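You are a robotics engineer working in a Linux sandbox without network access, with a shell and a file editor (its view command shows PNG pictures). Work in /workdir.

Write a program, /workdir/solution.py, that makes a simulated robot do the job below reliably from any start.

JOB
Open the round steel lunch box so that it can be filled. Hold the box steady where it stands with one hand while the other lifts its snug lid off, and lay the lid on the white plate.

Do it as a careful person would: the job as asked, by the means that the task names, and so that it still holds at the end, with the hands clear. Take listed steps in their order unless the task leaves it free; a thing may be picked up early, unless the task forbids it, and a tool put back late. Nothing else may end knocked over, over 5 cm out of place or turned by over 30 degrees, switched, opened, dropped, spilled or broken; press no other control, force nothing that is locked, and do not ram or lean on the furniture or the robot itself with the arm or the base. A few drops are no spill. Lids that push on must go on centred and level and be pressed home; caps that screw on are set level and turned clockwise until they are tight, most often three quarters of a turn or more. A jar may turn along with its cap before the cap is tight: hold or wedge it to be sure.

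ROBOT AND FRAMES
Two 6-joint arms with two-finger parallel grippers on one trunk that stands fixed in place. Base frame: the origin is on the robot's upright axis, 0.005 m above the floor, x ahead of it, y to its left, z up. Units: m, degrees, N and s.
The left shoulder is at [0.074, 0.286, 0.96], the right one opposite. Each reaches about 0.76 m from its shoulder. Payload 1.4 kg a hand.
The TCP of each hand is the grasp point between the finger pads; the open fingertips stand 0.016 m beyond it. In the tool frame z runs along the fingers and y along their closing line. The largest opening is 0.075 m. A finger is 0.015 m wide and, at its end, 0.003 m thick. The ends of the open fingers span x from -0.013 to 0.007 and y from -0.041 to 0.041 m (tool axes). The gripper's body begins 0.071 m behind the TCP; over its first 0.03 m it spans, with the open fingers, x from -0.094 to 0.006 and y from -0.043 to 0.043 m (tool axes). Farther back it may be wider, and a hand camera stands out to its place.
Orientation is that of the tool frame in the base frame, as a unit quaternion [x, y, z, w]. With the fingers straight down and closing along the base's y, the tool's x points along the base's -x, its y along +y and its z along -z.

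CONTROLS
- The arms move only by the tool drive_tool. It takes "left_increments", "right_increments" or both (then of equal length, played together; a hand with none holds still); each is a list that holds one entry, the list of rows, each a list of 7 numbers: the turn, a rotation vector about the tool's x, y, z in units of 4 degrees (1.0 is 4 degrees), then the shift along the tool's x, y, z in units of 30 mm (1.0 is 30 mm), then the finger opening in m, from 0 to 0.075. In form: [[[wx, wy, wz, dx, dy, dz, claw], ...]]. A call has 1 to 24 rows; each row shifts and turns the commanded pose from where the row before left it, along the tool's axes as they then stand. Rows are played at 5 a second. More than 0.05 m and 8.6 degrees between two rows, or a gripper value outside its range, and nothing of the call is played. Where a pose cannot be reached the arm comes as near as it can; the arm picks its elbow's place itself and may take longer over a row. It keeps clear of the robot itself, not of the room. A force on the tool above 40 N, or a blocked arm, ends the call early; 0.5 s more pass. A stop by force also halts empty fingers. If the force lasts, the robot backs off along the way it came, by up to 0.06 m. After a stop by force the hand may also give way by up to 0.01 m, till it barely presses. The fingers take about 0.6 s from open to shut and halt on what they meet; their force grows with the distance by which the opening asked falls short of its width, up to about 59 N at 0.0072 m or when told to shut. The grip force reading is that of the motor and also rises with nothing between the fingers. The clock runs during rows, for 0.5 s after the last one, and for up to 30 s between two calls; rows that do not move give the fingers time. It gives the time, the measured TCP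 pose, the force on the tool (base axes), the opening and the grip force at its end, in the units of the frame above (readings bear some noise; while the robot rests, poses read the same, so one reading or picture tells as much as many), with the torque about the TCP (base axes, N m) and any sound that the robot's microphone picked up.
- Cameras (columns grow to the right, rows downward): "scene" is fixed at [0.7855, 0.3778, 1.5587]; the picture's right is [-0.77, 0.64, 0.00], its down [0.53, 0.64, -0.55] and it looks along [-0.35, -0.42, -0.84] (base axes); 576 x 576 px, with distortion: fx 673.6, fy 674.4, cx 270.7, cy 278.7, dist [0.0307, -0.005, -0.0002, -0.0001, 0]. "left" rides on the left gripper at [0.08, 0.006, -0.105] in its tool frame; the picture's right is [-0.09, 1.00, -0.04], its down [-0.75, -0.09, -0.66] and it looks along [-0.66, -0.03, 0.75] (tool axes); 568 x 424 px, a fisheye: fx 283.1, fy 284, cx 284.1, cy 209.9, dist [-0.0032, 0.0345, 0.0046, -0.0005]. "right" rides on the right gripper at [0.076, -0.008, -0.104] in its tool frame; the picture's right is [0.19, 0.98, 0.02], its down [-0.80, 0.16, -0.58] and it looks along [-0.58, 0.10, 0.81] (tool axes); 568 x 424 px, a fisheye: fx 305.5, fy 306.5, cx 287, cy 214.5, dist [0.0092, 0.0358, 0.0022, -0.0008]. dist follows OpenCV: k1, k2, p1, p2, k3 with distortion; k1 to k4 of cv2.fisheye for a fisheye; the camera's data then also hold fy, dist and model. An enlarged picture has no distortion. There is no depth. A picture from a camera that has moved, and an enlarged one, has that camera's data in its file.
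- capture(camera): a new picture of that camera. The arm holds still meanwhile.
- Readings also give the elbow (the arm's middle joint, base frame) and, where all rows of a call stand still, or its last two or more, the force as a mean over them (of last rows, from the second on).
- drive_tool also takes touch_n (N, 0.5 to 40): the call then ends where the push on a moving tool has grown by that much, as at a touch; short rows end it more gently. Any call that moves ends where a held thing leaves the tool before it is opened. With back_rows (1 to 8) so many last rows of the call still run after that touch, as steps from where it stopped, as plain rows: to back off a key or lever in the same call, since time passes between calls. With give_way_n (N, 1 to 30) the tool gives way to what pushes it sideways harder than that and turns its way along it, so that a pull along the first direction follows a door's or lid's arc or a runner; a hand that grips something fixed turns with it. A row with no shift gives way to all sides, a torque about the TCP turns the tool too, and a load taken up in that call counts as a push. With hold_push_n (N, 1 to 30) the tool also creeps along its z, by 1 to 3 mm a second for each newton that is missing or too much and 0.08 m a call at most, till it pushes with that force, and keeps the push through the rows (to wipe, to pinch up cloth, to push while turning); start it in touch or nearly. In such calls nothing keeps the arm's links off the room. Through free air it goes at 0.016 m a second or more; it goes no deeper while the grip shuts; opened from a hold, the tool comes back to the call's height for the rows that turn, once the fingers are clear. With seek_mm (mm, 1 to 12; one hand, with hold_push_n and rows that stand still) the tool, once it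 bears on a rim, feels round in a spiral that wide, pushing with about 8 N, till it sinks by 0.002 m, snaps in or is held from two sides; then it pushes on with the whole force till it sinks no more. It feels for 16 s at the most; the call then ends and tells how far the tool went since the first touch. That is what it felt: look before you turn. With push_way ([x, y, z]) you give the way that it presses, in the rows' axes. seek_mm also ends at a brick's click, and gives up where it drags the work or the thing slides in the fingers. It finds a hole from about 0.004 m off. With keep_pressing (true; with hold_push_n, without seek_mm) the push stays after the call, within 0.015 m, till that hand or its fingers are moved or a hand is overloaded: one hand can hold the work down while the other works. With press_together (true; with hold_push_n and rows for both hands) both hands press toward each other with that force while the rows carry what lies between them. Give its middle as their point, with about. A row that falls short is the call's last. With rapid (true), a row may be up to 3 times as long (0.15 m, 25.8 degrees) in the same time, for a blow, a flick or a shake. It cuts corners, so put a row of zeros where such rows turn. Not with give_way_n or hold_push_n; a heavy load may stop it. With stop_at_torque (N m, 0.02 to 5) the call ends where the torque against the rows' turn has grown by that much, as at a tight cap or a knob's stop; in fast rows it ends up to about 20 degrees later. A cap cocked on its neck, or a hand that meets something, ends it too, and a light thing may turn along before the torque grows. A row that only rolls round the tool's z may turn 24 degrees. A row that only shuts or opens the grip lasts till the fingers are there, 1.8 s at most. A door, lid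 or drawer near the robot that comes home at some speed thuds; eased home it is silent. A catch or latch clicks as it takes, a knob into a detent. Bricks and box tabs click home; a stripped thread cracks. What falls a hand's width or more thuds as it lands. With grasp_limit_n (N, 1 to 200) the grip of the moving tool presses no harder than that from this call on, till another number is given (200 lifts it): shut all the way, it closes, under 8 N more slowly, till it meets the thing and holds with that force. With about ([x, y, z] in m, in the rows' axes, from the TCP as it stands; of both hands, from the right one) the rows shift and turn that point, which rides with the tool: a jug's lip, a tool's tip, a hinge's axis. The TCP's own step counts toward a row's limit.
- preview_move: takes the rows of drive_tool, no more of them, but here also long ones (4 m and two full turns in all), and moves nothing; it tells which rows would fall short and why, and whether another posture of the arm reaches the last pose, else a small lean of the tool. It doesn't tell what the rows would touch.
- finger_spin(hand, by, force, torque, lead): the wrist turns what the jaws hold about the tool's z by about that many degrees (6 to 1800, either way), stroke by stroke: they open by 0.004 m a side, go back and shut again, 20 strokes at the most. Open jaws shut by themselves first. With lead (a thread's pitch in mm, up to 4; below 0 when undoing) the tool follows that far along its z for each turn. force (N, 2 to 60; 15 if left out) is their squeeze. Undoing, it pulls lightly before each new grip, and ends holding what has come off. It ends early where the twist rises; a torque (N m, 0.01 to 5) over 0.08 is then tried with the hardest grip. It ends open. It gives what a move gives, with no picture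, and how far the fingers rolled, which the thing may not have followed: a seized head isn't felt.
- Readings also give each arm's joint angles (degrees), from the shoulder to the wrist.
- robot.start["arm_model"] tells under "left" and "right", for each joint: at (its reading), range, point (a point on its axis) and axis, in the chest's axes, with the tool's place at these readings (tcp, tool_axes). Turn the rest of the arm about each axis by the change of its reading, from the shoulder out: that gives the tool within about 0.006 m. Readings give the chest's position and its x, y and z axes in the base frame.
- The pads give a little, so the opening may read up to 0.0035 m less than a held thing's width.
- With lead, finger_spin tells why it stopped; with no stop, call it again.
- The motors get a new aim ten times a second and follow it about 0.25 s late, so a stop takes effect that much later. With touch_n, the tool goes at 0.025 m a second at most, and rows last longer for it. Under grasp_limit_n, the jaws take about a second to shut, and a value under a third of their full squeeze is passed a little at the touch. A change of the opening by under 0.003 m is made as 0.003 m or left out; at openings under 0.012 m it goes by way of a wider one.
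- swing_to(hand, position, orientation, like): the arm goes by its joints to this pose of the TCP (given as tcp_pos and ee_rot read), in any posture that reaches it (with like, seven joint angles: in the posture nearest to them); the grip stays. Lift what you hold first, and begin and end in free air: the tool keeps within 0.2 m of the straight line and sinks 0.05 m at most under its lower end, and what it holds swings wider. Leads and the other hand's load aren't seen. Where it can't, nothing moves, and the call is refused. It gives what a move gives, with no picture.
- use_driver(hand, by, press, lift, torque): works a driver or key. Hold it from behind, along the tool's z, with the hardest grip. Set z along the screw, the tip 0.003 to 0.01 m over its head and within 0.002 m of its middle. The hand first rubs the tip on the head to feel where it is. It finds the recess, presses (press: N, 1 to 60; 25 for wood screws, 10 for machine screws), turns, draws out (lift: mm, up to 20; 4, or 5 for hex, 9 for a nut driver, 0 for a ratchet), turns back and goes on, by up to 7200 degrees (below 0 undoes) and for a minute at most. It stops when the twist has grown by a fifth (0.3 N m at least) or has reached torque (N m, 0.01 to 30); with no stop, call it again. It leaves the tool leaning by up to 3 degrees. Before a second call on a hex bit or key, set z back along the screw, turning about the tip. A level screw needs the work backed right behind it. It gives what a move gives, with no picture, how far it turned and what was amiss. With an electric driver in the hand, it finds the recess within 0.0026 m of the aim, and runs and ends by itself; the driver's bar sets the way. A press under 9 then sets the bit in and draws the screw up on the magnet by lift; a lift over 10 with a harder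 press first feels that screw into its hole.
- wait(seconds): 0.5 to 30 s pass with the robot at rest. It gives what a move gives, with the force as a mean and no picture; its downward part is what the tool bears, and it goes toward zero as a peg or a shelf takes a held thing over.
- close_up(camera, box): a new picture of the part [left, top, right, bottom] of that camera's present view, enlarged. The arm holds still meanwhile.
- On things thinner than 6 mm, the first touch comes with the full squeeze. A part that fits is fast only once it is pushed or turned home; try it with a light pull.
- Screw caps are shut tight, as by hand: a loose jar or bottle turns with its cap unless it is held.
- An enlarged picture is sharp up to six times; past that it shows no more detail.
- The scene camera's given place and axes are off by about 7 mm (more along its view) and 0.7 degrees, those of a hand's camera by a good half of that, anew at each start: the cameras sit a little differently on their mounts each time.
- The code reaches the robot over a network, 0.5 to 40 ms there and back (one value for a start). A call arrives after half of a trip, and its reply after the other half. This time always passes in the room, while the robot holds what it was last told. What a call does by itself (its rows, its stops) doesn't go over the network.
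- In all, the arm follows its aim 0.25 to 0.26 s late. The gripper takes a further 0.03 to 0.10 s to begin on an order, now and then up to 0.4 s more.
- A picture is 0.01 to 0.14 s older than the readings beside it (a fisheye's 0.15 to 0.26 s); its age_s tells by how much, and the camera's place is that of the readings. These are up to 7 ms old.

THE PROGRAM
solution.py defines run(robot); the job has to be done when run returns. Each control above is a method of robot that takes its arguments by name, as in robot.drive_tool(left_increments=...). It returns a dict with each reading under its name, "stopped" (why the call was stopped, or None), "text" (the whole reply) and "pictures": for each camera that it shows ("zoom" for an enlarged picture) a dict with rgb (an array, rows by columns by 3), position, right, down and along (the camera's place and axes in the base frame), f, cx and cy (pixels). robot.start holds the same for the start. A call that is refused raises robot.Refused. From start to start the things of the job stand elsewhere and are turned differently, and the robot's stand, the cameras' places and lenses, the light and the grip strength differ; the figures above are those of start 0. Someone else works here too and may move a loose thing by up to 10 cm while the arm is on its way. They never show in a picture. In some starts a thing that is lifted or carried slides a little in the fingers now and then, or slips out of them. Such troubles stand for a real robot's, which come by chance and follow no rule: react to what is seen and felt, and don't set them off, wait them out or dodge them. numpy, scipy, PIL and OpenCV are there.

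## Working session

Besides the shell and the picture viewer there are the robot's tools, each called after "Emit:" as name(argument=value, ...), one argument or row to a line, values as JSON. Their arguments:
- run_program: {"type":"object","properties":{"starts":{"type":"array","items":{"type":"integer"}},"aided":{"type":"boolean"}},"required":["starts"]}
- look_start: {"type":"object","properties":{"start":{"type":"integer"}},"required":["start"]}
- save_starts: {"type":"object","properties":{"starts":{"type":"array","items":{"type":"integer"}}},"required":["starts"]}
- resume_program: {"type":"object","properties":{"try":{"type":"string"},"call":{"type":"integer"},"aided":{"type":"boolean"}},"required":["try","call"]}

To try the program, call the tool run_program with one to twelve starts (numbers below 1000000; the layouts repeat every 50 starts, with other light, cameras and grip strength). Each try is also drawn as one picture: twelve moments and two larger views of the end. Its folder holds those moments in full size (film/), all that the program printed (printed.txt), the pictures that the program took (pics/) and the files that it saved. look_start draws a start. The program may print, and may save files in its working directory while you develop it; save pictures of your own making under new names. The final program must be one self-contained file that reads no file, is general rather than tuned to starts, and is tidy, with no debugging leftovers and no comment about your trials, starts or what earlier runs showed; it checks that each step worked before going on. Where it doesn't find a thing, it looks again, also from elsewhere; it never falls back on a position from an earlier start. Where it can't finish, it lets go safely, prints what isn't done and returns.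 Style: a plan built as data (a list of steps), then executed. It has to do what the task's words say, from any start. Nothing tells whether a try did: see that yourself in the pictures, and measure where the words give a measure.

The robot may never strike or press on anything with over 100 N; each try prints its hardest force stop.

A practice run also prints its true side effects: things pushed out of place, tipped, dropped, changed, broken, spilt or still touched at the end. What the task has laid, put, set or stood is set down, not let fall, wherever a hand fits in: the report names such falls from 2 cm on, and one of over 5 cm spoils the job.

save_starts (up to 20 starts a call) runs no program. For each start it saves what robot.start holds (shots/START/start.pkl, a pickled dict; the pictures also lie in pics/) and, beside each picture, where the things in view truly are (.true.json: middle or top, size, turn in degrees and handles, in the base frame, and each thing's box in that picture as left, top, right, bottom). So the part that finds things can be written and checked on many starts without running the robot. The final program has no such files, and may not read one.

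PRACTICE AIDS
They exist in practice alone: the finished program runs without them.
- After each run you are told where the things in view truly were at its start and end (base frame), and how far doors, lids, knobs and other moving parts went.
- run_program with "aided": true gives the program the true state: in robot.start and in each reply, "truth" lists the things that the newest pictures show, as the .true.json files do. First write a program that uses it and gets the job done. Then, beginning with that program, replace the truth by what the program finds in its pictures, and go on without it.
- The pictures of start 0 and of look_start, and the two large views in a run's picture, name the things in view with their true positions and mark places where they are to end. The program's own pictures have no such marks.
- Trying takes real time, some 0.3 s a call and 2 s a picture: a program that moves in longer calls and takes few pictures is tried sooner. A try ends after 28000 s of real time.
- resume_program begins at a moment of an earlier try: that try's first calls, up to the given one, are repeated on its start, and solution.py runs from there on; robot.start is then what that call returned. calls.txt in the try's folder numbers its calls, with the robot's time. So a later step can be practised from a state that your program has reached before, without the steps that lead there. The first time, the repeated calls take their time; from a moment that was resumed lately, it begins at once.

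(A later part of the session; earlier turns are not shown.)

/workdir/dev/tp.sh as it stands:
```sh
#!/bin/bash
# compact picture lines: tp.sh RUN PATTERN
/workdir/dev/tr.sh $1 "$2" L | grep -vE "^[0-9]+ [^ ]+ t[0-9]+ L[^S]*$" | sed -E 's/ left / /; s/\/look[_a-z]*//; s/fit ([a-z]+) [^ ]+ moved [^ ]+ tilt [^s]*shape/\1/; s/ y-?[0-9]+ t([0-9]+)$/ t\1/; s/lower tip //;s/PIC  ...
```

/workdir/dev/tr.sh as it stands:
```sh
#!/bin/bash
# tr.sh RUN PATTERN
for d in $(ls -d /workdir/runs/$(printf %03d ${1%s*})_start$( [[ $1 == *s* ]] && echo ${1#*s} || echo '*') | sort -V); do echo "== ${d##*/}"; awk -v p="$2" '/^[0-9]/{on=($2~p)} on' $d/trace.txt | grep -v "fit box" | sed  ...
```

Emit:
run_program(
  starts=[0,7,11],
  aided=true,
)

```text
start 0: the program ran to its end; ended at 7 s after 4 calls; force stops 0; side effects: none; picture: runs/021_start0/film.png
truly, at the start (base frame, m): steel lunch box middle [0.601, -0.083, 0.79], turned -58.0 degrees; snack plate middle [0.572, 0.115, 0.749], turned -5.0 degrees; lunch box lid middle [0.601, -0.083, 0.848], turned -58.0 degrees
truly, at the end (base frame, m): steel lunch box middle [0.601, -0.083, 0.79], turned -58.0 degrees; snack plate middle [0.572, 0.115, 0.749], turned -5.0 degrees; lunch box lid middle [0.601, -0.083, 0.848], turned -58.0 degrees; nozzle cap middle [0.832, -0.095, 0.927], turned 19.0 degrees; ketchup bottle middle [0.832, -0.095, 0.82], turned 19.0 degrees; jar cap middle [0.875, -0.168, 0.813], turned 170.0 degrees; oregano jar middle [0.875, -0.168, 0.771], turned 170.0 degrees; jar cap middle [0.893, 0.005, 0.813], turned 48.0 degrees; chilli flakes jar middle [0.893, 0.005, 0.771], turned 48.0 degrees; spoon middle [0.943, -0.104, 0.823], turned -134.0 degrees; fork middle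 [0.954, -0.057, 0.824], turned 106.0 degrees; cutlery holder middle [0.962, -0.084, 0.797], turned -34.0 degrees; spoon middle [0.988, -0.091, 0.823], turned -14.0 degrees
Traceback (most recent call last):
  File "solution.py", line 886, in run
    try: _run(_spy)
         ~~~~^^^^^^
  File "solution.py", line 832, in run
    step()
    ~~~~^^
  File "solution.py", line 703, in hover
    self.rig.calibrate(arm)
    ~~~~~~~~~~~~~~~~~~^^^^^
  File "solution.py", line 581, in calibrate
    tips, _, score = fit_outline(local, finger_outline, TIP, 0.01, 0.6)
                     ~~~~~~~~~~~^^^^^^^^^^^^^^^^^^^^^^^^^^^^^^^^^^^^^^^
  File "solution.py", line 865, in g
    try: r=f(pic,*a,**k)
           ~^^^^^^^^^^^^
  File "solution.py", line 301, in fit_outline
    first = np.array([*guess.centre, *guess.tilt[:2], *guess.shape])
                       ^^^^^^^^^^^^
AttributeError: 'numpy.ndarray' object has no attribute 'centre'

start 7: the program ran to its end; ended at 9 s after 5 calls; force stops 0; side effects: none; picture: runs/021_start7/film.png
truly, at the start (base frame, m): steel lunch box middle [0.533, 0.045, 0.804], turned 81.0 degrees; snack plate middle [0.491, 0.248, 0.763], turned 5.0 degrees; lunch box lid middle [0.533, 0.045, 0.862], turned 81.0 degrees
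truly, at the end (base frame, m): steel lunch box middle [0.533, 0.045, 0.804], turned 81.0 degrees; snack plate middle [0.491, 0.248, 0.763], turned 5.0 degrees; lunch box lid middle [0.533, 0.045, 0.862], turned 81.0 degrees; nozzle cap middle [0.747, 0.087, 0.941], turned 36.0 degrees; ketchup bottle middle [0.747, 0.087, 0.834], turned 36.0 degrees; jar cap middle [0.811, 0.196, 0.827], turned 25.0 degrees; jar cap middle [0.831, 0.061, 0.827], turned 150.0 degrees; chilli flakes jar middle [0.811, 0.196, 0.785], turned 25.0 degrees; oregano jar middle [0.831, 0.061, 0.785], turned 150.0 degrees; fork middle [0.88, 0.151, 0.838], turned 144.0 degrees; spoon middle [0.9, 0.108, 0.838], turned -95.0 degrees; cutlery holder middle [0.903, 0.135, 0.811], turned 5.0 degrees; spoon middle [0.927, 0.146, 0.838], turned 25.0 degrees
Traceback (most recent call last):
  File "solution.py", line 886, in run
    try: _run(_spy)
         ~~~~^^^^^^
  File "solution.py", line 832, in run
    step()
    ~~~~^^
  File "solution.py", line 703, in hover
    self.rig.calibrate(arm)
    ~~~~~~~~~~~~~~~~~~^^^^^
  File "solution.py", line 581, in calibrate
    tips, _, score = fit_outline(local, finger_outline, TIP, 0.01, 0.6)
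                     ~~~~~~~~~~~^^^^^^^^^^^^^^^^^^^^^^^^^^^^^^^^^^^^^^^
  File "solution.py", line 865, in g
    try: r=f(pic,*a,**k)
           ~^^^^^^^^^^^^
  File "solution.py", line 301, in fit_outline
    first = np.array([*guess.centre, *guess.tilt[:2], *guess.shape])
                       ^^^^^^^^^^^^
AttributeError: 'numpy.ndarray' object has no attribute 'centre'

start 11: the program ran to its end; ended at 10 s after 5 calls; force stops 0; side effects: none; picture: runs/021_start11/film.png
truly, at the start (base frame, m): steel lunch box middle [0.717, -0.053, 0.799], turned 0.0 degrees; snack plate middle [0.614, 0.139, 0.759], turned -4.0 degrees
truly, at the end (base frame, m): steel lunch box middle [0.717, -0.053, 0.799], turned 0.0 degrees; snack plate middle [0.614, 0.139, 0.759], turned -4.0 degrees; nozzle cap middle [0.758, 0.058, 0.936], turned -2.0 degrees; lunch box lid middle [0.717, -0.053, 0.858], turned 0.0 degrees; ketchup bottle middle [0.758, 0.058, 0.829], turned -2.0 degrees; jar cap middle [0.824, 0.001, 0.823], turned -122.0 degrees; oregano jar middle [0.824, 0.001, 0.78], turned -122.0 degrees; jar cap middle [0.86, 0.139, 0.823], turned 61.0 degrees; fork middle [0.92, 0.057, 0.833], turned 149.0 degrees; chilli flakes jar middle [0.86, 0.139, 0.78], turned 61.0 degrees; spoon middle [0.944, 0.015, 0.833], turned -90.0 degrees; cutlery holder middle [0.944, 0.042, 0.807], turned 10.0 degrees; spoon middle [0.968, 0.056, 0.833], turned 30.0 degrees; fan of folded napkins middle [1.026, 0.094, 0.81], turned 91.0 degrees; fan of folded napkins middle [1.042, 0.048, 0.815], turned 91.0 degrees; napkin holder middle [1.034, 0.071, 0.79], turned 91.0 degrees
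Traceback (most recent call last):
  File "solution.py", line 886, in run
    try: _run(_spy)
         ~~~~^^^^^^
  File "solution.py", line 832, in run
    step()
    ~~~~^^
  File "solution.py", line 703, in hover
    self.rig.calibrate(arm)
    ~~~~~~~~~~~~~~~~~~^^^^^
  File "solution.py", line 581, in calibrate
    tips, _, score = fit_outline(local, finger_outline, TIP, 0.01, 0.6)
                     ~~~~~~~~~~~^^^^^^^^^^^^^^^^^^^^^^^^^^^^^^^^^^^^^^^
  File "solution.py", line 865, in g
    try: r=f(pic,*a,**k)
           ~^^^^^^^^^^^^
  File "solution.py", line 301, in fit_outline
    first = np.array([*guess.centre, *guess.tilt[:2], *guess.shape])
                       ^^^^^^^^^^^^
AttributeError: 'numpy.ndarray' object has no attribute 'centre'
```

```bash
cd /workdir && dev/tp.sh 21 'pry|draw|grip|lift|lay'
```

```text
== 021_start0
== 021_start7
== 021_start11
```

```bash
cd /workdir && ls && ls src dev && wc -l src/* && cat src/a_head.py src/b_vision.py
```

```text
dev
pics
runs
shots
solution.py
src
start0
dev:
e1.py
e2.py
e3.py
e4.py
e5.py
e6.py
e7.py
e8.py
fing.pkl
kid.py
kid2.py
lib.py
m1.png
m2.png
mk.sh
mont.py
ov.py
reach.py
sol.py
t1.py
t2.py
t3.py
t4.py
t5.py
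t6.py
tp.sh
tr.sh
v.py
vf.py
wrap.py
x1.py

src:
a_head.py
b_vision.py
c_motion.py
d_plan.py
e_job.py
   75 src/a_head.py
  308 src/b_vision.py
  202 src/c_motion.py
   87 src/d_plan.py
  160 src/e_job.py
  832 total
"""Open the round steel lunch box and lay its lid on the white plate.

Box and lid are both wider than the jaws. The right hand takes the box between
its open fingertips and the left hand pushes it into them from the other side.
The left jaws then spread: one tip stays on the wall, the other lifts the lid
by its overhang. The loose lid is drawn out a little, gripped by its faces,
lifted off and set down on the plate.
"""
from dataclasses import dataclass, field
from functools import partial
from itertools import product

import cv2
import numpy as np
from scipy.ndimage import gaussian_filter1d, grey_closing, maximum_filter1d
from scipy.spatial.transform import Rotation

UP = np.array([0.0, 0.0, 1.0])

# The things (m). The box's place is the middle of its rim.
BOX_RADIUS, BOX_HEIGHT = 0.0548, 0.100
LID_RADIUS, LID_EDGE = 0.0568, 0.011
PLATE_RADIUS, PLATE_HEIGHT = 0.105, 0.019
BOTTLE_RADIUS, BOTTLE_HEIGHT = 0.028, 0.15
WORK_AREA = ((0.36, 0.86), (-0.36, 0.46))
USUAL_TABLE_HEIGHT = 0.745

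# The hands (m, tool frame).
WIDE_OPEN = 0.075
TIP = np.array([0.004, 0.0, 0.016])         # corner of the fingertips on the camera's side
OTHER_TIP = np.array([-0.007, 0.0, 0.016])  # their other corner
FINGER_EDGES = (
    ((0.0055, 0.0186, -0.0372), (0.0055, 0.0068, -0.0082), (0.0055, 0.0059, -0.0012), (0.0055, 0.0025, 0.0178)),
    ((0.0115, 0.0, -0.0492), (0.006, -0.0003, 0.0058), (0.0055, 0.0, 0.0148)),
    ((-0.037, 0.0, -0.0272), (-0.019, 0.0, 0.0028), (-0.0065, 0.0004, 0.0188)),
)

STRETCHES = 12  # parts in which each curve of an outline is matched


class Failure(Exception):
    """A step did not work and the job cannot go on."""


def unit(v):
    return v / np.maximum(np.linalg.norm(v, axis=-1, keepdims=True), 1e-12)


def heading(degrees):
    """Level unit vector(s) at an angle from the base's x axis."""
    a = np.radians(degrees)
    return np.stack([np.cos(a), np.sin(a), np.zeros_like(a)], -1)


def bearing(v):
    return np.degrees(np.arctan2(v[..., 1], v[..., 0]))


def flat(v):
    return v * [1.0, 1.0, 0.0]


def apart(a, b):
    """Distance as seen from above."""
    return np.linalg.norm(flat(a - b), axis=-1)


def turn(rotvec):
    return Rotation.from_rotvec(rotvec).as_matrix()


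def rotvec_of(matrix):
    return Rotation.from_matrix(matrix).as_rotvec()


# ------------------------------------------------------------------ pictures

def project(pic, points):
    """Pixels of base-frame points."""
    d = points - pic["position"]
    x, y, z = d @ pic["right"], d @ pic["down"], d @ pic["along"]
    k = pic.get("dist")
    if pic.get("model") == "fisheye":
        r = np.hypot(x, y) + 1e-12
        t = np.arctan2(r, z)
        gain = t * np.polyval([*k[::-1], 1.0], np.minimum(t * t, 2.5)) / r
    else:
        gain = 1.0 / np.maximum(z, 1e-3)
        if k is not None:
            r2 = np.minimum((x * x + y * y) * gain ** 2, 1.0)
            gain = gain * (1 + k[0] * r2 + k[1] * r2 ** 2 + k[4] * r2 ** 3)
    return np.stack([pic["f"] * x * gain + pic["cx"],
                     pic.get("fy", pic["f"]) * y * gain + pic["cy"]], -1)


def in_view(pic, pixels):
    rows, columns = pic["rgb"].shape[:2]
    return ((pixels >= 1) & (pixels <= [columns - 2, rows - 2])).all(-1)


def cells(image, pixels):
    """Row and column indices of the nearest pixels."""
    return (np.clip(np.rint(pixels[..., 1]), 0, image.shape[0] - 1).astype(int),
            np.clip(np.rint(pixels[..., 0]), 0, image.shape[1] - 1).astype(int))


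def log_image(pic):
    return np.log(pic["rgb"].astype(np.float32) + 25.0)


def pixels_per_metre(pic, point):
    across = unit(np.cross(point - pic["position"], pic["down"])) * 0.001
    return np.linalg.norm(project(pic, point + across) - project(pic, point)) * 1000


def normals_of(curves):
    tangent = unit(np.gradient(curves, axis=-2))
    return np.stack([-tangent[..., 1], tangent[..., 0]], -1)


def arc(centre, radius, start, stop, count):
    angles = np.linspace(start, stop, count, axis=-1)
    return centre[..., None, :] + radius * heading(angles)


def facing(eye, centre, radius):
    """Bearing of the eye from an upright cylinder, and half the angle of the side that it sees."""
    return bearing(eye - centre), np.degrees(np.arccos(np.minimum(radius / apart(eye, centre), 0.95)))


def near_arc(eye, centre, radius, count):
    view, half = facing(eye, centre, radius)
    return arc(centre, radius, view - half + 9, view + half - 9, count)


def flanks(eye, centre, radius, low, high, count):
    view, half = facing(eye, centre, radius)
    heights = np.linspace(low, high, count)[:, None] * UP
    return [(centre + radius * heading(view + side * half))[..., None, :] + heights for side in (1, -1)]


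def lid_outline(eye, centre, count):
    """Curves of the lid as seen from eye, each as (points, weight, kind)."""
    view, half = facing(eye, centre, LID_RADIUS)
    from_above = (eye - centre) @ UP > LID_EDGE
    middle, reach = np.where(from_above, view + 180, view), np.where(from_above, 168 - half, half - 10)
    return [(arc(centre + UP * LID_EDGE, LID_RADIUS - 0.0014, middle - reach, middle + reach, count), 1.2, "step"),
            (near_arc(eye, centre + UP * 0.0007, LID_RADIUS - 0.0008, count), 1.2, "seam")]


def body_outline(eye, centre, count):
    """Curves of the box without its lid: the two sides and the foot."""
    sides = flanks(eye, centre, BOX_RADIUS, 0.005 - BOX_HEIGHT, -0.006, count)
    foot = near_arc(eye, centre - UP * (BOX_HEIGHT - 0.001), BOX_RADIUS - 0.001, count)
    return [(side, 0.7, "step") for side in sides] + [(foot, 0.5, "step")]


def box_outline(eye, centre, count):
    return lid_outline(eye, centre, count) + body_outline(eye, centre, count)


def loose_outline(eye, centre, count, dx, dy, lift, way):
    """Curves of the box with its lid shifted, and lifted at the edge that a hand heading that way meets."""
    axes = turn(heading(way + 90.0) * lift / (2 * LID_RADIUS))
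    middle = centre + [dx, dy, lift / 2]
    lid_eye = (eye - middle) @ axes
    lid = lid_outline(lid_eye, np.zeros(3), count)
    lid += [(side, 0.4, "step") for side in flanks(lid_eye, np.zeros(3), LID_RADIUS, 0.001, 0.008, count)]
    rim = (near_arc(eye, centre, BOX_RADIUS, count), 0.8, "seam")
    return [(points @ axes.T + middle, *rest) for points, *rest in lid] + [rim] + body_outline(eye, centre, count)


def plate_outline(eye, centre, count):
    return [(arc(centre, PLATE_RADIUS, a, a + 120.0, count), 1.0, "step") for a in (0.0, 120.0, 240.0)]


def finger_outline(eye, centre, count):
    """Curves of a hand's own open fingers in the tool frame, with centre at their tips."""
    curves = []
    for edge in map(np.array, FINGER_EDGES):
        z = np.linspace(edge[0, 2], edge[-1, 2], count)
        points = np.stack([np.interp(z, edge[:, 2], values) for values in edge.T], -1) + [0.0, WIDE_OPEN / 2, 0.0]
        curves += [(centre + points * [1, side, 1] - TIP, 1.0, "step") for side in (1, -1)]
    return curves


def edge_maps(pic, directions=12):
    """Strength of long edges at each pixel, for each direction of their normal."""
    grey = log_image(pic).mean(-1)
    y, x = np.mgrid[-9:10, -9:10]
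    maps = []
    for a in np.arange(directions) * np.pi / directions:
        across, along = x * np.cos(a) + y * np.sin(a), y * np.cos(a) - x * np.sin(a)
        kernel = across * np.exp(-across ** 2 / 2.0 - along ** 2 / 32.0)
        response = np.abs(cv2.filter2D(grey, -1, 2 * kernel / np.abs(kernel).sum()))
        maps.append(cv2.dilate(response, np.ones((3, 3))))
    maps = np.array(maps)
    return np.clip((maps - np.roll(maps, directions // 2, 0)) / (maps + 0.12), 0, 1)


def outline_scores(pic, outline, places):
    """How well an outline lies on the picture's edges at each of many places."""
    maps = edge_maps(pic)
    total = weights = 0.0
    for points, weight, _ in outline(pic["position"], places, 18):
        pixels = project(pic, points)
        which = np.rint(bearing(normals_of(pixels)) / 180 * len(maps)).astype(int) % len(maps)
        strength = maps[(which, *cells(maps[0], pixels))]
        total = total + weight * np.where(in_view(pic, pixels), strength, 0.1).mean(-1)
        weights += weight
    return total / weights


def grid(x_range, y_range, z, step):
    x, y = np.meshgrid(np.arange(*x_range, step), np.arange(*y_range, step))
    return np.stack([x.ravel(), y.ravel(), np.full(x.size, z)], -1)


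def disc(places, radius):
    """Points spread evenly over a level disc at each place."""
    i = np.arange(24)
    return places[..., None, :] + radius * np.sqrt((i + 0.5) / 24)[:, None] * heading(i * 137.5)


def roughness(pic):
    """Fine grain at each pixel: high on the stone top, low on steel and china."""
    grey = log_image(pic).mean(-1)
    return cv2.blur(np.abs(cv2.GaussianBlur(grey, (0, 0), 1.0) - cv2.GaussianBlur(grey, (0, 0), 2.0)), (5, 5))


def whiteness(pic):
    least = cv2.GaussianBlur(pic["rgb"].min(-1).astype(np.float32), (0, 0), 1.5)
    return np.clip(least / np.percentile(least, 98.5), 0, 1)


def spot_plate(pic, places):
    """The best of the given places for the plate, and its score."""
    white = whiteness(pic)
    pixels = project(pic, disc(places, PLATE_RADIUS * 0.95))
    filled = (white[cells(white, pixels)] * in_view(pic, pixels)).mean(-1)
    scores = outline_scores(pic, plate_outline, places) * filled ** 2
    return places[scores.argmax()], scores.max()


def spot_lid(pic, outline, places):
    """The best of the given places for the lid, on its box or alone, and its score."""
    rough = roughness(pic)
    top = places + UP * LID_EDGE
    inside = np.median(rough[cells(rough, project(pic, disc(top, 0.045)))], -1)
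    around = np.percentile(rough[cells(rough, project(pic, arc(top, 0.085, 0.0, 345.0, 24)))], 60, axis=-1)
    scores = outline_scores(pic, outline, places) / (1 + (inside / 0.02) ** 2)
    if outline is box_outline:
        grey = cv2.blur(log_image(pic).mean(-1), (5, 5))
        lid = grey[cells(grey, project(pic, disc(top, 0.05)))].mean(-1)
        wall = np.percentile(grey[cells(grey, project(pic, disc(places - UP * 0.08, 0.05)))], 20, axis=-1)
        scores *= np.clip(0.5 + around / 0.02, 0, 1) * np.clip(0.5 + lid - wall, 0.5, 1)
    return places[scores.argmax()], scores.max()


def sample(image, pixels):
    """The image's values on a grid of pixel positions."""
    pixels = pixels.astype(np.float32)
    return cv2.remap(image, pixels[..., 0], pixels[..., 1], cv2.INTER_LINEAR, borderMode=cv2.BORDER_REPLICATE)


def edge_profiles(image, pixels, normals, kind, span):
    """Evidence for an edge (or a thin dark line) at each offset across a curve, by stretches of it."""
    strip = sample(image, pixels[:, None] + normals[:, None] * np.arange(-span, span + 1)[:, None])
    strip = strip.reshape(STRETCHES, -1, *strip.shape[1:]).mean(1)
    slope = np.sqrt((gaussian_filter1d(strip, 1.0, axis=1, order=1) ** 2).mean(-1))
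    peak = maximum_filter1d(slope, 7, axis=1)
    edges = (slope / (peak + 1e-6)) ** 3 * peak / (peak + 0.02)
    if kind == "step":
        return edges
    grey = strip.mean(-1)
    dip = grey_closing(grey, (1, 9)) - grey
    return np.maximum(dip ** 2 / (dip ** 2 + 0.2 ** 2), 0.4 * edges)


@dataclass
class Sighting:
    """A thing as one camera has it; each hand goes by what its own camera sees."""
    centre: np.ndarray
    tilt: np.ndarray = field(default_factory=lambda: np.zeros(3))  # a level rotation vector
    shape: np.ndarray = field(default_factory=lambda: np.zeros(0))  # further numbers that its outline takes
    score: float = 0.0  # how well the outline matched, from 0 to 1

    def pose_with(self, offset, axes, point=TIP):
        """Tool pose that has a point of the tool at an offset from the centre."""
        lean = turn(self.tilt)
        return self.centre + lean @ (offset - axes @ point), lean @ axes

    def offset_of(self, point):
        return (point - self.centre) @ turn(self.tilt)


def fit_outline(pic, outline, guess, shift, lean=0.0, leeway=()):
    """Fit an outline to the picture, within about shift (m), lean (degrees) and leeway (shape) of a guess."""
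    image = log_image(pic)
    random = np.random.default_rng(0)
    first = np.array([*guess.centre, *guess.tilt[:2], *guess.shape])
    limits = np.array([*np.broadcast_to(shift, 3), *np.radians([lean, lean]), *leeway]) + 1e-9
    reach = (max(*limits[:3], *leeway) * 1.6 + limits[3] * 0.1) * pixels_per_metre(pic, guess.centre)

    def curves(pose):
        axes = turn([*pose[3:5], 0.0])
        parts = outline((pic["position"] - pose[:3]) @ axes, np.zeros(3), STRETCHES * 12, *pose[5:])
        return project(pic, np.array([part[0] for part in parts]) @ axes.T + pose[:3]), parts

    pose = first
    for share in (1.0, 0.4, 0.12):
        pixels, parts = curves(pose)
        normals = normals_of(pixels)
        span = int(reach * share) + 8
        evidence = np.concatenate([edge_profiles(image, p, n, part[2], span)
                                   for p, n, part in zip(pixels, normals, parts)])
        evidence[~in_view(pic, pixels).reshape(len(evidence), -1).all(1)] = 0.15
        weights = np.repeat([part[1] for part in parts], STRETCHES)
        slopes = np.array([((curves(pose + 1e-6 * e)[0] - pixels) * normals).sum(-1)
                           .reshape(len(evidence), -1).mean(1) / 1e-6 for e in np.eye(len(pose))])

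        def rate(steps, blur):
            table = gaussian_filter1d(maximum_filter1d(evidence, 2 * int(blur) + 1, axis=1), max(blur, 0.6), axis=1)
            at = np.clip(steps @ slopes + span, 0, 2 * span - 1e-6)
            low, rows = at.astype(int), np.arange(len(table))
            found = table[rows, low] * (1 + low - at) + table[rows, low + 1] * (at - low)
            return found @ weights / weights.sum() - 0.01 * (((pose + steps - first) / limits) ** 2).sum(1)

        steps = random.normal(size=(20000, len(pose))) * limits * share * 0.6
        blur = span / 12
        while True:
            scores = rate(steps, blur)
            best = steps[np.argsort(-scores)[:150]]
            if blur < 0.25:
                break
            stiffness = slopes @ slopes.T / len(evidence) / (0.5 * blur) ** 2 + np.diag((limits * share * 0.3) ** -2.0)
            spread = np.linalg.cholesky(np.linalg.inv(stiffness))
            steps = np.vstack([best, np.repeat(best, 30, 0) + random.normal(size=(4500, len(pose))) @ spread.T])
            blur *= 0.7
        pose = pose + best[0]
    return Sighting(pose[:3], np.array([*pose[3:5], 0.0]), pose[5:], scores.max())


def best_of(sightings):
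    return max(sightings, key=lambda sighting: sighting.score)


def fit_shut_box(pic, guess, shift, lean):
    """Fit the shut box. The lid's upper and lower edges look alike, so both ways of reading them are tried."""
    rough = fit_outline(pic, box_outline, Sighting(guess.centre, guess.tilt), shift, lean)
    return best_of(fit_outline(pic, box_outline, Sighting(rough.centre + UP * dz, rough.tilt), 0.006, 3.0)
                   for dz in (-LID_EDGE, 0.0, LID_EDGE))


def fit_loose_lid(pic, guess, way, lifts):
    """Fit the box and the lid on it; the shape is the lid's shift in x and y and the lift of its edge."""
    shifted = guess.shape[:2] if len(guess.shape) else np.zeros(2)
    return best_of(fit_outline(pic, partial(loose_outline, way=way), Sighting(guess.centre, guess.tilt, np.r_[shifted, lift]),
                               (0.008, 0.008, 0.005), 3.0, (0.007, 0.007, 0.003)) for lift in lifts)


def find_bottle(pics, table):
    """Foot of the red bottle from all given pictures, or None."""
    places = grid((0.36, 1.05), WORK_AREA[1], table, 0.005)
    heights = np.linspace(0.015, BOTTLE_HEIGHT - 0.01, 8)[:, None] * UP
    total = np.zeros(len(places))
    for pic in pics:
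        r, g, b = np.moveaxis(pic["rgb"].astype(float), -1, 0)
        red = cv2.GaussianBlur(((r > 1.9 * g + 10) & (r > 1.4 * b)).astype(np.float32), (0, 0), 1.5)
        away = unit(flat(places - pic["position"]))[:, None] * BOTTLE_RADIUS
        across = np.cross(away, UP)
        foot = places[:, None]

        def share(*points):
            pixels = project(pic, np.concatenate(points, 1))
            return (red[cells(red, pixels)] * in_view(pic, pixels)).mean(1)

        total += (share(*[foot + heights + s * across for s in (-0.75, 0, 0.75)], foot - 0.7 * away)
                  - share(*[foot + heights + s * across for s in (-1.3, 1.3)])
                  - 0.5 * share(foot - 1.4 * away, foot + away + UP * (BOTTLE_HEIGHT + 0.015)))
    return places[total.argmax()] if total.max() > 0.55 else None
```

```bash
cd /workdir && cat src/c_motion.py src/d_plan.py
```

```text
# ---------------------------------------------------------------------- arms

JOINTS = [0, 1, 3, 4, 5, 6]
STIFFNESS = np.radians([80.0, 80.0, 80.0, 14.0, 14.0, 14.0])  # N m a degree
FRICTION_LAG = np.array([0.25, 0.9, 0.45, 0.35, 0.35, 0.3])      # degrees, first guess


class Arm:
    """Model and state of one arm. A pose is (position, axes)."""

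    def __init__(self, start, name):
        model = start["arm_model"][name]
        chest, origin = np.array(start["chest axes"]).T, np.array(start["chest position"])
        self.name = name
        self.home = np.array(model["at"])[JOINTS]
        self.low, self.high = np.array(model["range"])[JOINTS].T
        self.points = np.array(model["point"])[JOINTS] @ chest.T + origin
        self.axes = unit(np.array(model["axis"])[JOINTS] @ chest.T)
        self.tool = chest @ model["tcp"] + origin, turn(rotvec_of(chest @ np.array(model["tool_axes"]).T))
        self.read(start)
        self.command = self.pose
        self.claw = min(self.width, WIDE_OPEN)
        self.lag = np.array([-FRICTION_LAG, FRICTION_LAG])
        self.first_view = start["pictures"][name], self.pose
        self.camera_error = np.zeros(3)

    def read(self, reply):
        self.pose = (np.array(reply[f"{self.name}_tcp_pos"]),
                     Rotation.from_quat(reply[f"{self.name}_ee_rot"]).as_matrix())
        self.width = reply[f"{self.name}_grip_width"]
        self.joints = self.solve(self.pose, np.array(reply[f"{self.name}_joint angles"])[JOINTS], -2.0)[0]

    def tip(self):
        return self.pose[0] + self.pose[1] @ TIP

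    def view(self):
        """The data of the hand's camera where it is now."""
        pic, (position, axes) = self.first_view
        turned = self.pose[1] @ axes.T
        return {**pic, **{key: turned @ pic[key] for key in ("right", "down", "along")},
                "position": self.pose[0] + turned @ (pic["position"] - position)}

    def chain(self, joints):
        """Tool pose, and a point and the direction of each joint's axis."""
        turned, moved, points, axes = np.eye(3), np.zeros(3), [], []
        for step, point, axis in zip(turn(self.axes * np.radians(joints - self.home)[:, None]), self.points, self.axes):
            points.append(turned @ point + moved)
            axes.append(turned @ axis)
            turned, moved = turned @ step, turned @ (point - step @ point) + moved
        return (turned @ self.tool[0] + moved, turned @ self.tool[1]), np.array(points), np.array(axes)

    def solve(self, pose, joints, margin=0.5):
        """Joints nearest to the pose, beginning with the given ones, and the miss in m."""
        for _ in range(40):
            (position, axes), points, directions = self.chain(joints)
            miss = np.r_[pose[0] - position, 0.2 * rotvec_of(pose[1] @ axes.T)]
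            jacobian = np.vstack([np.cross(directions, position - points).T, 0.2 * directions.T])
            pull = jacobian.T @ miss
            jacobian[:, (joints <= self.low + margin) & (pull < 0) | (joints >= self.high - margin) & (pull > 0)] = 0
            damping = 1e-5 + 0.02 * np.linalg.norm(miss)
            step = np.degrees(np.linalg.solve(jacobian.T @ jacobian + damping * np.eye(6), jacobian.T @ miss))
            largest = np.abs(step).max()
            if largest < 0.005:
                break
            joints = np.clip(joints + step * min(1.0, 20.0 / largest), self.low + margin, self.high - margin)
        return joints, np.linalg.norm(miss)

    def line_to(self, pose, speed):
        """Joints along a straight way from the present pose, a row's length apart."""
        shift, rotvec = pose[0] - self.pose[0], rotvec_of(pose[1] @ self.pose[1].T)
        length = max(np.linalg.norm(shift), 0.15 * np.linalg.norm(rotvec))
        path = [self.joints]
        for s in eased(length / speed):
            path.append(self.solve((self.pose[0] + s * shift, turn(s * rotvec) @ self.pose[1]), path[-1])[0])

    def sweep_to(self, joints):
        """Joints turning evenly from the present ones to the given ones."""
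        shares = np.r_[0.0, eased(np.abs(joints - self.joints).max() / 25.0)]
        return self.joints + shares[:, None] * (joints - self.joints)

    def lead(self, path):
        """Aims for a path, each as far ahead as the joint's friction holds it back."""
        way = np.clip((path[-1] - path[0]) / 0.12, -1, 1)
        steps = np.diff(path, axis=0)
        way = np.where(np.abs(steps) > 0.05, np.sign(steps), way)
        if len(way) > 2:
            way[-1] = way[-2]
        return path[1:] + self.lag.mean(0) + way * (self.lag[1] - self.lag[0]) / 2

    def learn_lag(self, path, aim):
        """After a move through free air, note how far each joint stayed behind."""
        way = np.sign(aim - path[-1] - self.lag.mean(0))
        for j in np.flatnonzero(np.abs(path[-1] - path[0]) > 0.12):
            lag = np.clip(way[j] * (aim[j] - self.joints[j]), -0.3, 2.2)
            side = int(way[j] > 0)
            self.lag[side, j] += 0.4 * (way[j] * lag - self.lag[side, j])
        self.lag.sort(axis=0)

    def strain(self, force, point):
        """How far the joints must be aimed past their places to push at a point."""
        _, points, axes = self.chain(self.joints)
        return np.cross(axes, point - points) @ force / STIFFNESS

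    def rows(self, aims, claws):
        """Rows for drive_tool that take the command through these joint aims."""
        rows = []
        for aim, claw in zip(aims, claws):
            position, axes = self.command if aim is None else self.chain(aim)[0]
            shift, rotvec = position - self.command[0], rotvec_of(self.command[1].T @ axes)
            parts = 1 + int(max(np.linalg.norm(shift) / 0.045, np.degrees(np.linalg.norm(rotvec)) / 8.0))
            for part in range(parts):
                along = shift @ self.command[1] @ turn(rotvec * part / parts)
                rows.append([*(np.degrees(rotvec) / 4 / parts).tolist(), *(along / 0.03 / parts).tolist(), float(claw)])
            self.command, self.claw = (position, axes), claw
        return rows


def eased(seconds):
    """Shares of a way, one for each row, with a soft start and end."""
    count = max(3, int(np.ceil(5 * seconds)))
    return 0.5 - 0.5 * np.cos(np.pi * np.arange(1, count + 1) / count)


class Rig:
    """The robot's two arms and its cameras."""

    def __init__(self, robot):
        self.robot = robot
        self.left, self.right = Arm(robot.start, "left"), Arm(robot.start, "right")

    def play(self, aims=None, claws=None, rows=1, **options):
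        """Play joint aims and finger openings, by arm. Gives why it was stopped, or None."""
        aims, claws = aims or {}, claws or {}
        count = max([rows, *map(len, aims.values())])
        plan = {}
        for arm in {**aims, **claws}:
            own = list(aims.get(arm, []))
            claw = claws.get(arm, arm.claw)
            openings = np.linspace(np.median([arm.claw, arm.width, claw]), claw, count + 1)[1:]
            plan[arm] = arm.rows(own + [None] * (count - len(own)), np.clip(openings, 0, WIDE_OPEN))
        count = max(map(len, plan.values()))
        for arm, own in plan.items():
            own += [[0.0] * 6 + [own[-1][6]]] * (count - len(own))
        for first in range(0, count, 24):
            reply = self.robot.drive_tool(
                **{f"{arm.name}_increments": [own[first:first + 24]] for arm, own in plan.items()}, **options)
            self.left.read(reply)
            self.right.read(reply)
            if reply["stopped"]:
                for arm in plan:
                    arm.command = arm.pose
                return reply["stopped"]
        return None

    def glide(self, poses, claws=None, speed=0.06, free=True, force=(0.0, 0.0, 0.0), **options):
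        """Move straight to the poses; free says that nothing is touched on the way."""
        paths = {arm: arm.line_to(pose, speed) for arm, pose in poses.items()}
        aims = {arm: arm.lead(path) + arm.strain(force, arm.tip()) for arm, path in paths.items()}
        stopped = self.play(aims, claws, **options)
        if free and not stopped:
            for arm in poses:
                arm.learn_lag(paths[arm], aims[arm][-1])
        return stopped

    def reach(self, poses, claws=None, speed=0.06, within=0.0015):
        """Glide through free air and make up what is missing."""
        for _ in range(4):
            stopped = self.glide(poses, claws, speed)
            poses = {arm: pose for arm, pose in poses.items()
                     if np.linalg.norm(arm.pose[0] - pose[0]) > within
                     or np.linalg.norm(rotvec_of(arm.pose[1] @ pose[1].T)) > within / 0.1}
            if stopped or not poses:
                break
        return stopped

    def overview(self):
        return self.robot.capture(camera="scene")["pictures"]["scene"]

    def close_up(self, arm, centre, radius):
        """An enlarged picture of a ball about centre, from the arm's camera or else the scene's."""
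        view = arm.view() if arm else self.robot.start["pictures"]["scene"]
        size = np.array(view["rgb"].shape[1::-1])
        half = min(radius * pixels_per_metre(view, centre), size.min() / 2 - 1)
        middle = np.clip(project(view, centre), half, size - half)
        box = [int(v) for v in (*(middle - half), *(middle + half))]
        pic = self.robot.close_up(camera=arm.name if arm else "scene", box=box)["pictures"]["zoom"]
        if arm:
            pic["position"] = pic["position"] - arm.pose[1] @ arm.camera_error
        return pic

    def calibrate(self, arm):
        """Find from the open fingers in its picture how far a hand's camera is off its given place."""
        pic = self.close_up(arm, arm.pose[0], 0.075)
        position, axes = arm.pose
        local = {**pic, **{key: pic[key] @ axes for key in ("right", "down", "along")},
                 "position": (pic["position"] - position) @ axes}
        tips, _, score = fit_outline(local, finger_outline, TIP, 0.01, 0.6)
        arm.camera_error = arm.camera_error + tips - TIP
        return score


# ------------------------------------------------------------ where hands go

HOLD_PITCH, HOLD_DEPTH = 20.0, 0.012    # holding hand: degrees down, m under the rim
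PRY_PITCH, PRY_DEPTH = -3.0, 0.010      # lid hand while it pries
GRIP_PITCH = 11.0
STAND_OFF = 0.035
HOVER = 0.09


def level_axes(way, pitch):
    """Tool along a heading and pitched down, with a level closing line."""
    y = heading(way + 90.0)
    z = turn(y * np.radians(pitch)) @ heading(way)
    return np.column_stack([np.cross(y, z), y, z])


def upright_axes(way, pitch):
    """The same with one finger above the other, and the camera to the right."""
    return level_axes(way, pitch) @ turn([0.0, 0.0, -np.pi / 2])


def lower_tip(opening):
    """The inner end of the lower finger of an upright hand, in the tool frame."""
    return TIP + [0.0, opening / 2, 0.0]


@dataclass
class Stance:
    """Headings (degrees) of the push across the box and of the two hands."""
    push: float
    lid_way: float
    lid_lean: float
    hold_way: float

    def holder(self, box, gap=0.0, rise=0.0, opening=WIDE_OPEN):
        back = np.sqrt(BOX_RADIUS ** 2 - opening ** 2 / 4) + gap
        return box.pose_with(UP * (rise - HOLD_DEPTH) - heading(self.hold_way) * back,
                             level_axes(self.hold_way, HOLD_PITCH), OTHER_TIP)

    def lifter(self, box, gap=0.0, height=-PRY_DEPTH, pitch=PRY_PITCH, opening=0.0):
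        axes = (turn(heading(self.push + 90.0) * np.radians(pitch))
                @ turn(heading(self.push) * np.radians(-self.lid_lean)) @ upright_axes(self.lid_way, 0.0))
        offset = UP * height - heading(self.push) * BOX_RADIUS - heading(self.lid_way) * gap
        return box.pose_with(offset, axes, lower_tip(opening))


def clearance(pose, opening, bottle):
    """Gap between a hand's outline and the bottle, seen from above."""
    if bottle is None:
        return 1.0
    outline = [(x, side * (opening / 2 + thick), z) for side in (1, -1)
               for z, thick, back in ((0.016, 0.003, 0.0), (-0.015, 0.012, -0.025), (-0.045, 0.02, -0.055),
                                      (-0.07, 0.03, -0.095), (-0.1, 0.02, -0.09))
               for x in (0.007, back / 2, back)]
    outline += [(x, y, z) for z in (-0.13, -0.17, -0.21) for x in (-0.085, 0.0) for y in (-0.04, 0.04)]
    return apart(np.array(outline) @ pose[1].T + pose[0], bottle).min() - BOTTLE_RADIUS


def posture(arm, pose, seed=None):
    """Joints for a pose and a cost that grows as they near their limits."""
    seed = np.array([15.0, 60.0, 80.0, -30.0, 50.0, 90.0 if arm.name == "left" else -30.0]) if seed is None else seed
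    joints, miss = arm.solve(pose, seed)
    room = np.minimum(joints - arm.low, arm.high - joints)
    return joints, 1000 * miss + 3 * (np.maximum(1 - room / [10, 8, 35, 8, 22, 8], 0) ** 2).sum()


def choose_stance(lifter, holder, centre, bottle):
    """The most nearly opposed pair of hand poses that is in reach and clear of the bottle."""
    box = Sighting(centre)

    def cost_of(arm, pose, opening):
        return posture(arm, pose)[1] + 6 * max(1 - clearance(pose, opening, bottle) / 0.045, 0) ** 2

    hold_costs = {way: cost_of(holder, Stance(0, 0, 0, way).holder(box), WIDE_OPEN)
                  for way in np.arange(45.0, 111.0, 5.0)}
    best, least = None, np.inf
    for askew, lean, push in product((20.0, 10.0, 30.0, 40.0), (0.0, 8.0, 16.0), np.arange(-120.0, -49.0, 5.0)):
        hold_cost, hold_way = min((cost + ((push + 180 - way) / 20) ** 2, way) for way, cost in hold_costs.items())
        cost = hold_cost + ((askew - 18) / 20) ** 2 + (lean / 16) ** 2 + ((push + 88) / 60) ** 2
        if cost < least:
            stance = Stance(push, push + askew, lean, hold_way)
            cost += cost_of(lifter, stance.lifter(box), 0.0) + 0.1 * posture(lifter, stance.lifter(box, STAND_OFF))[1]
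            if cost < least:
                best, least = stance, cost
    return best, least
```

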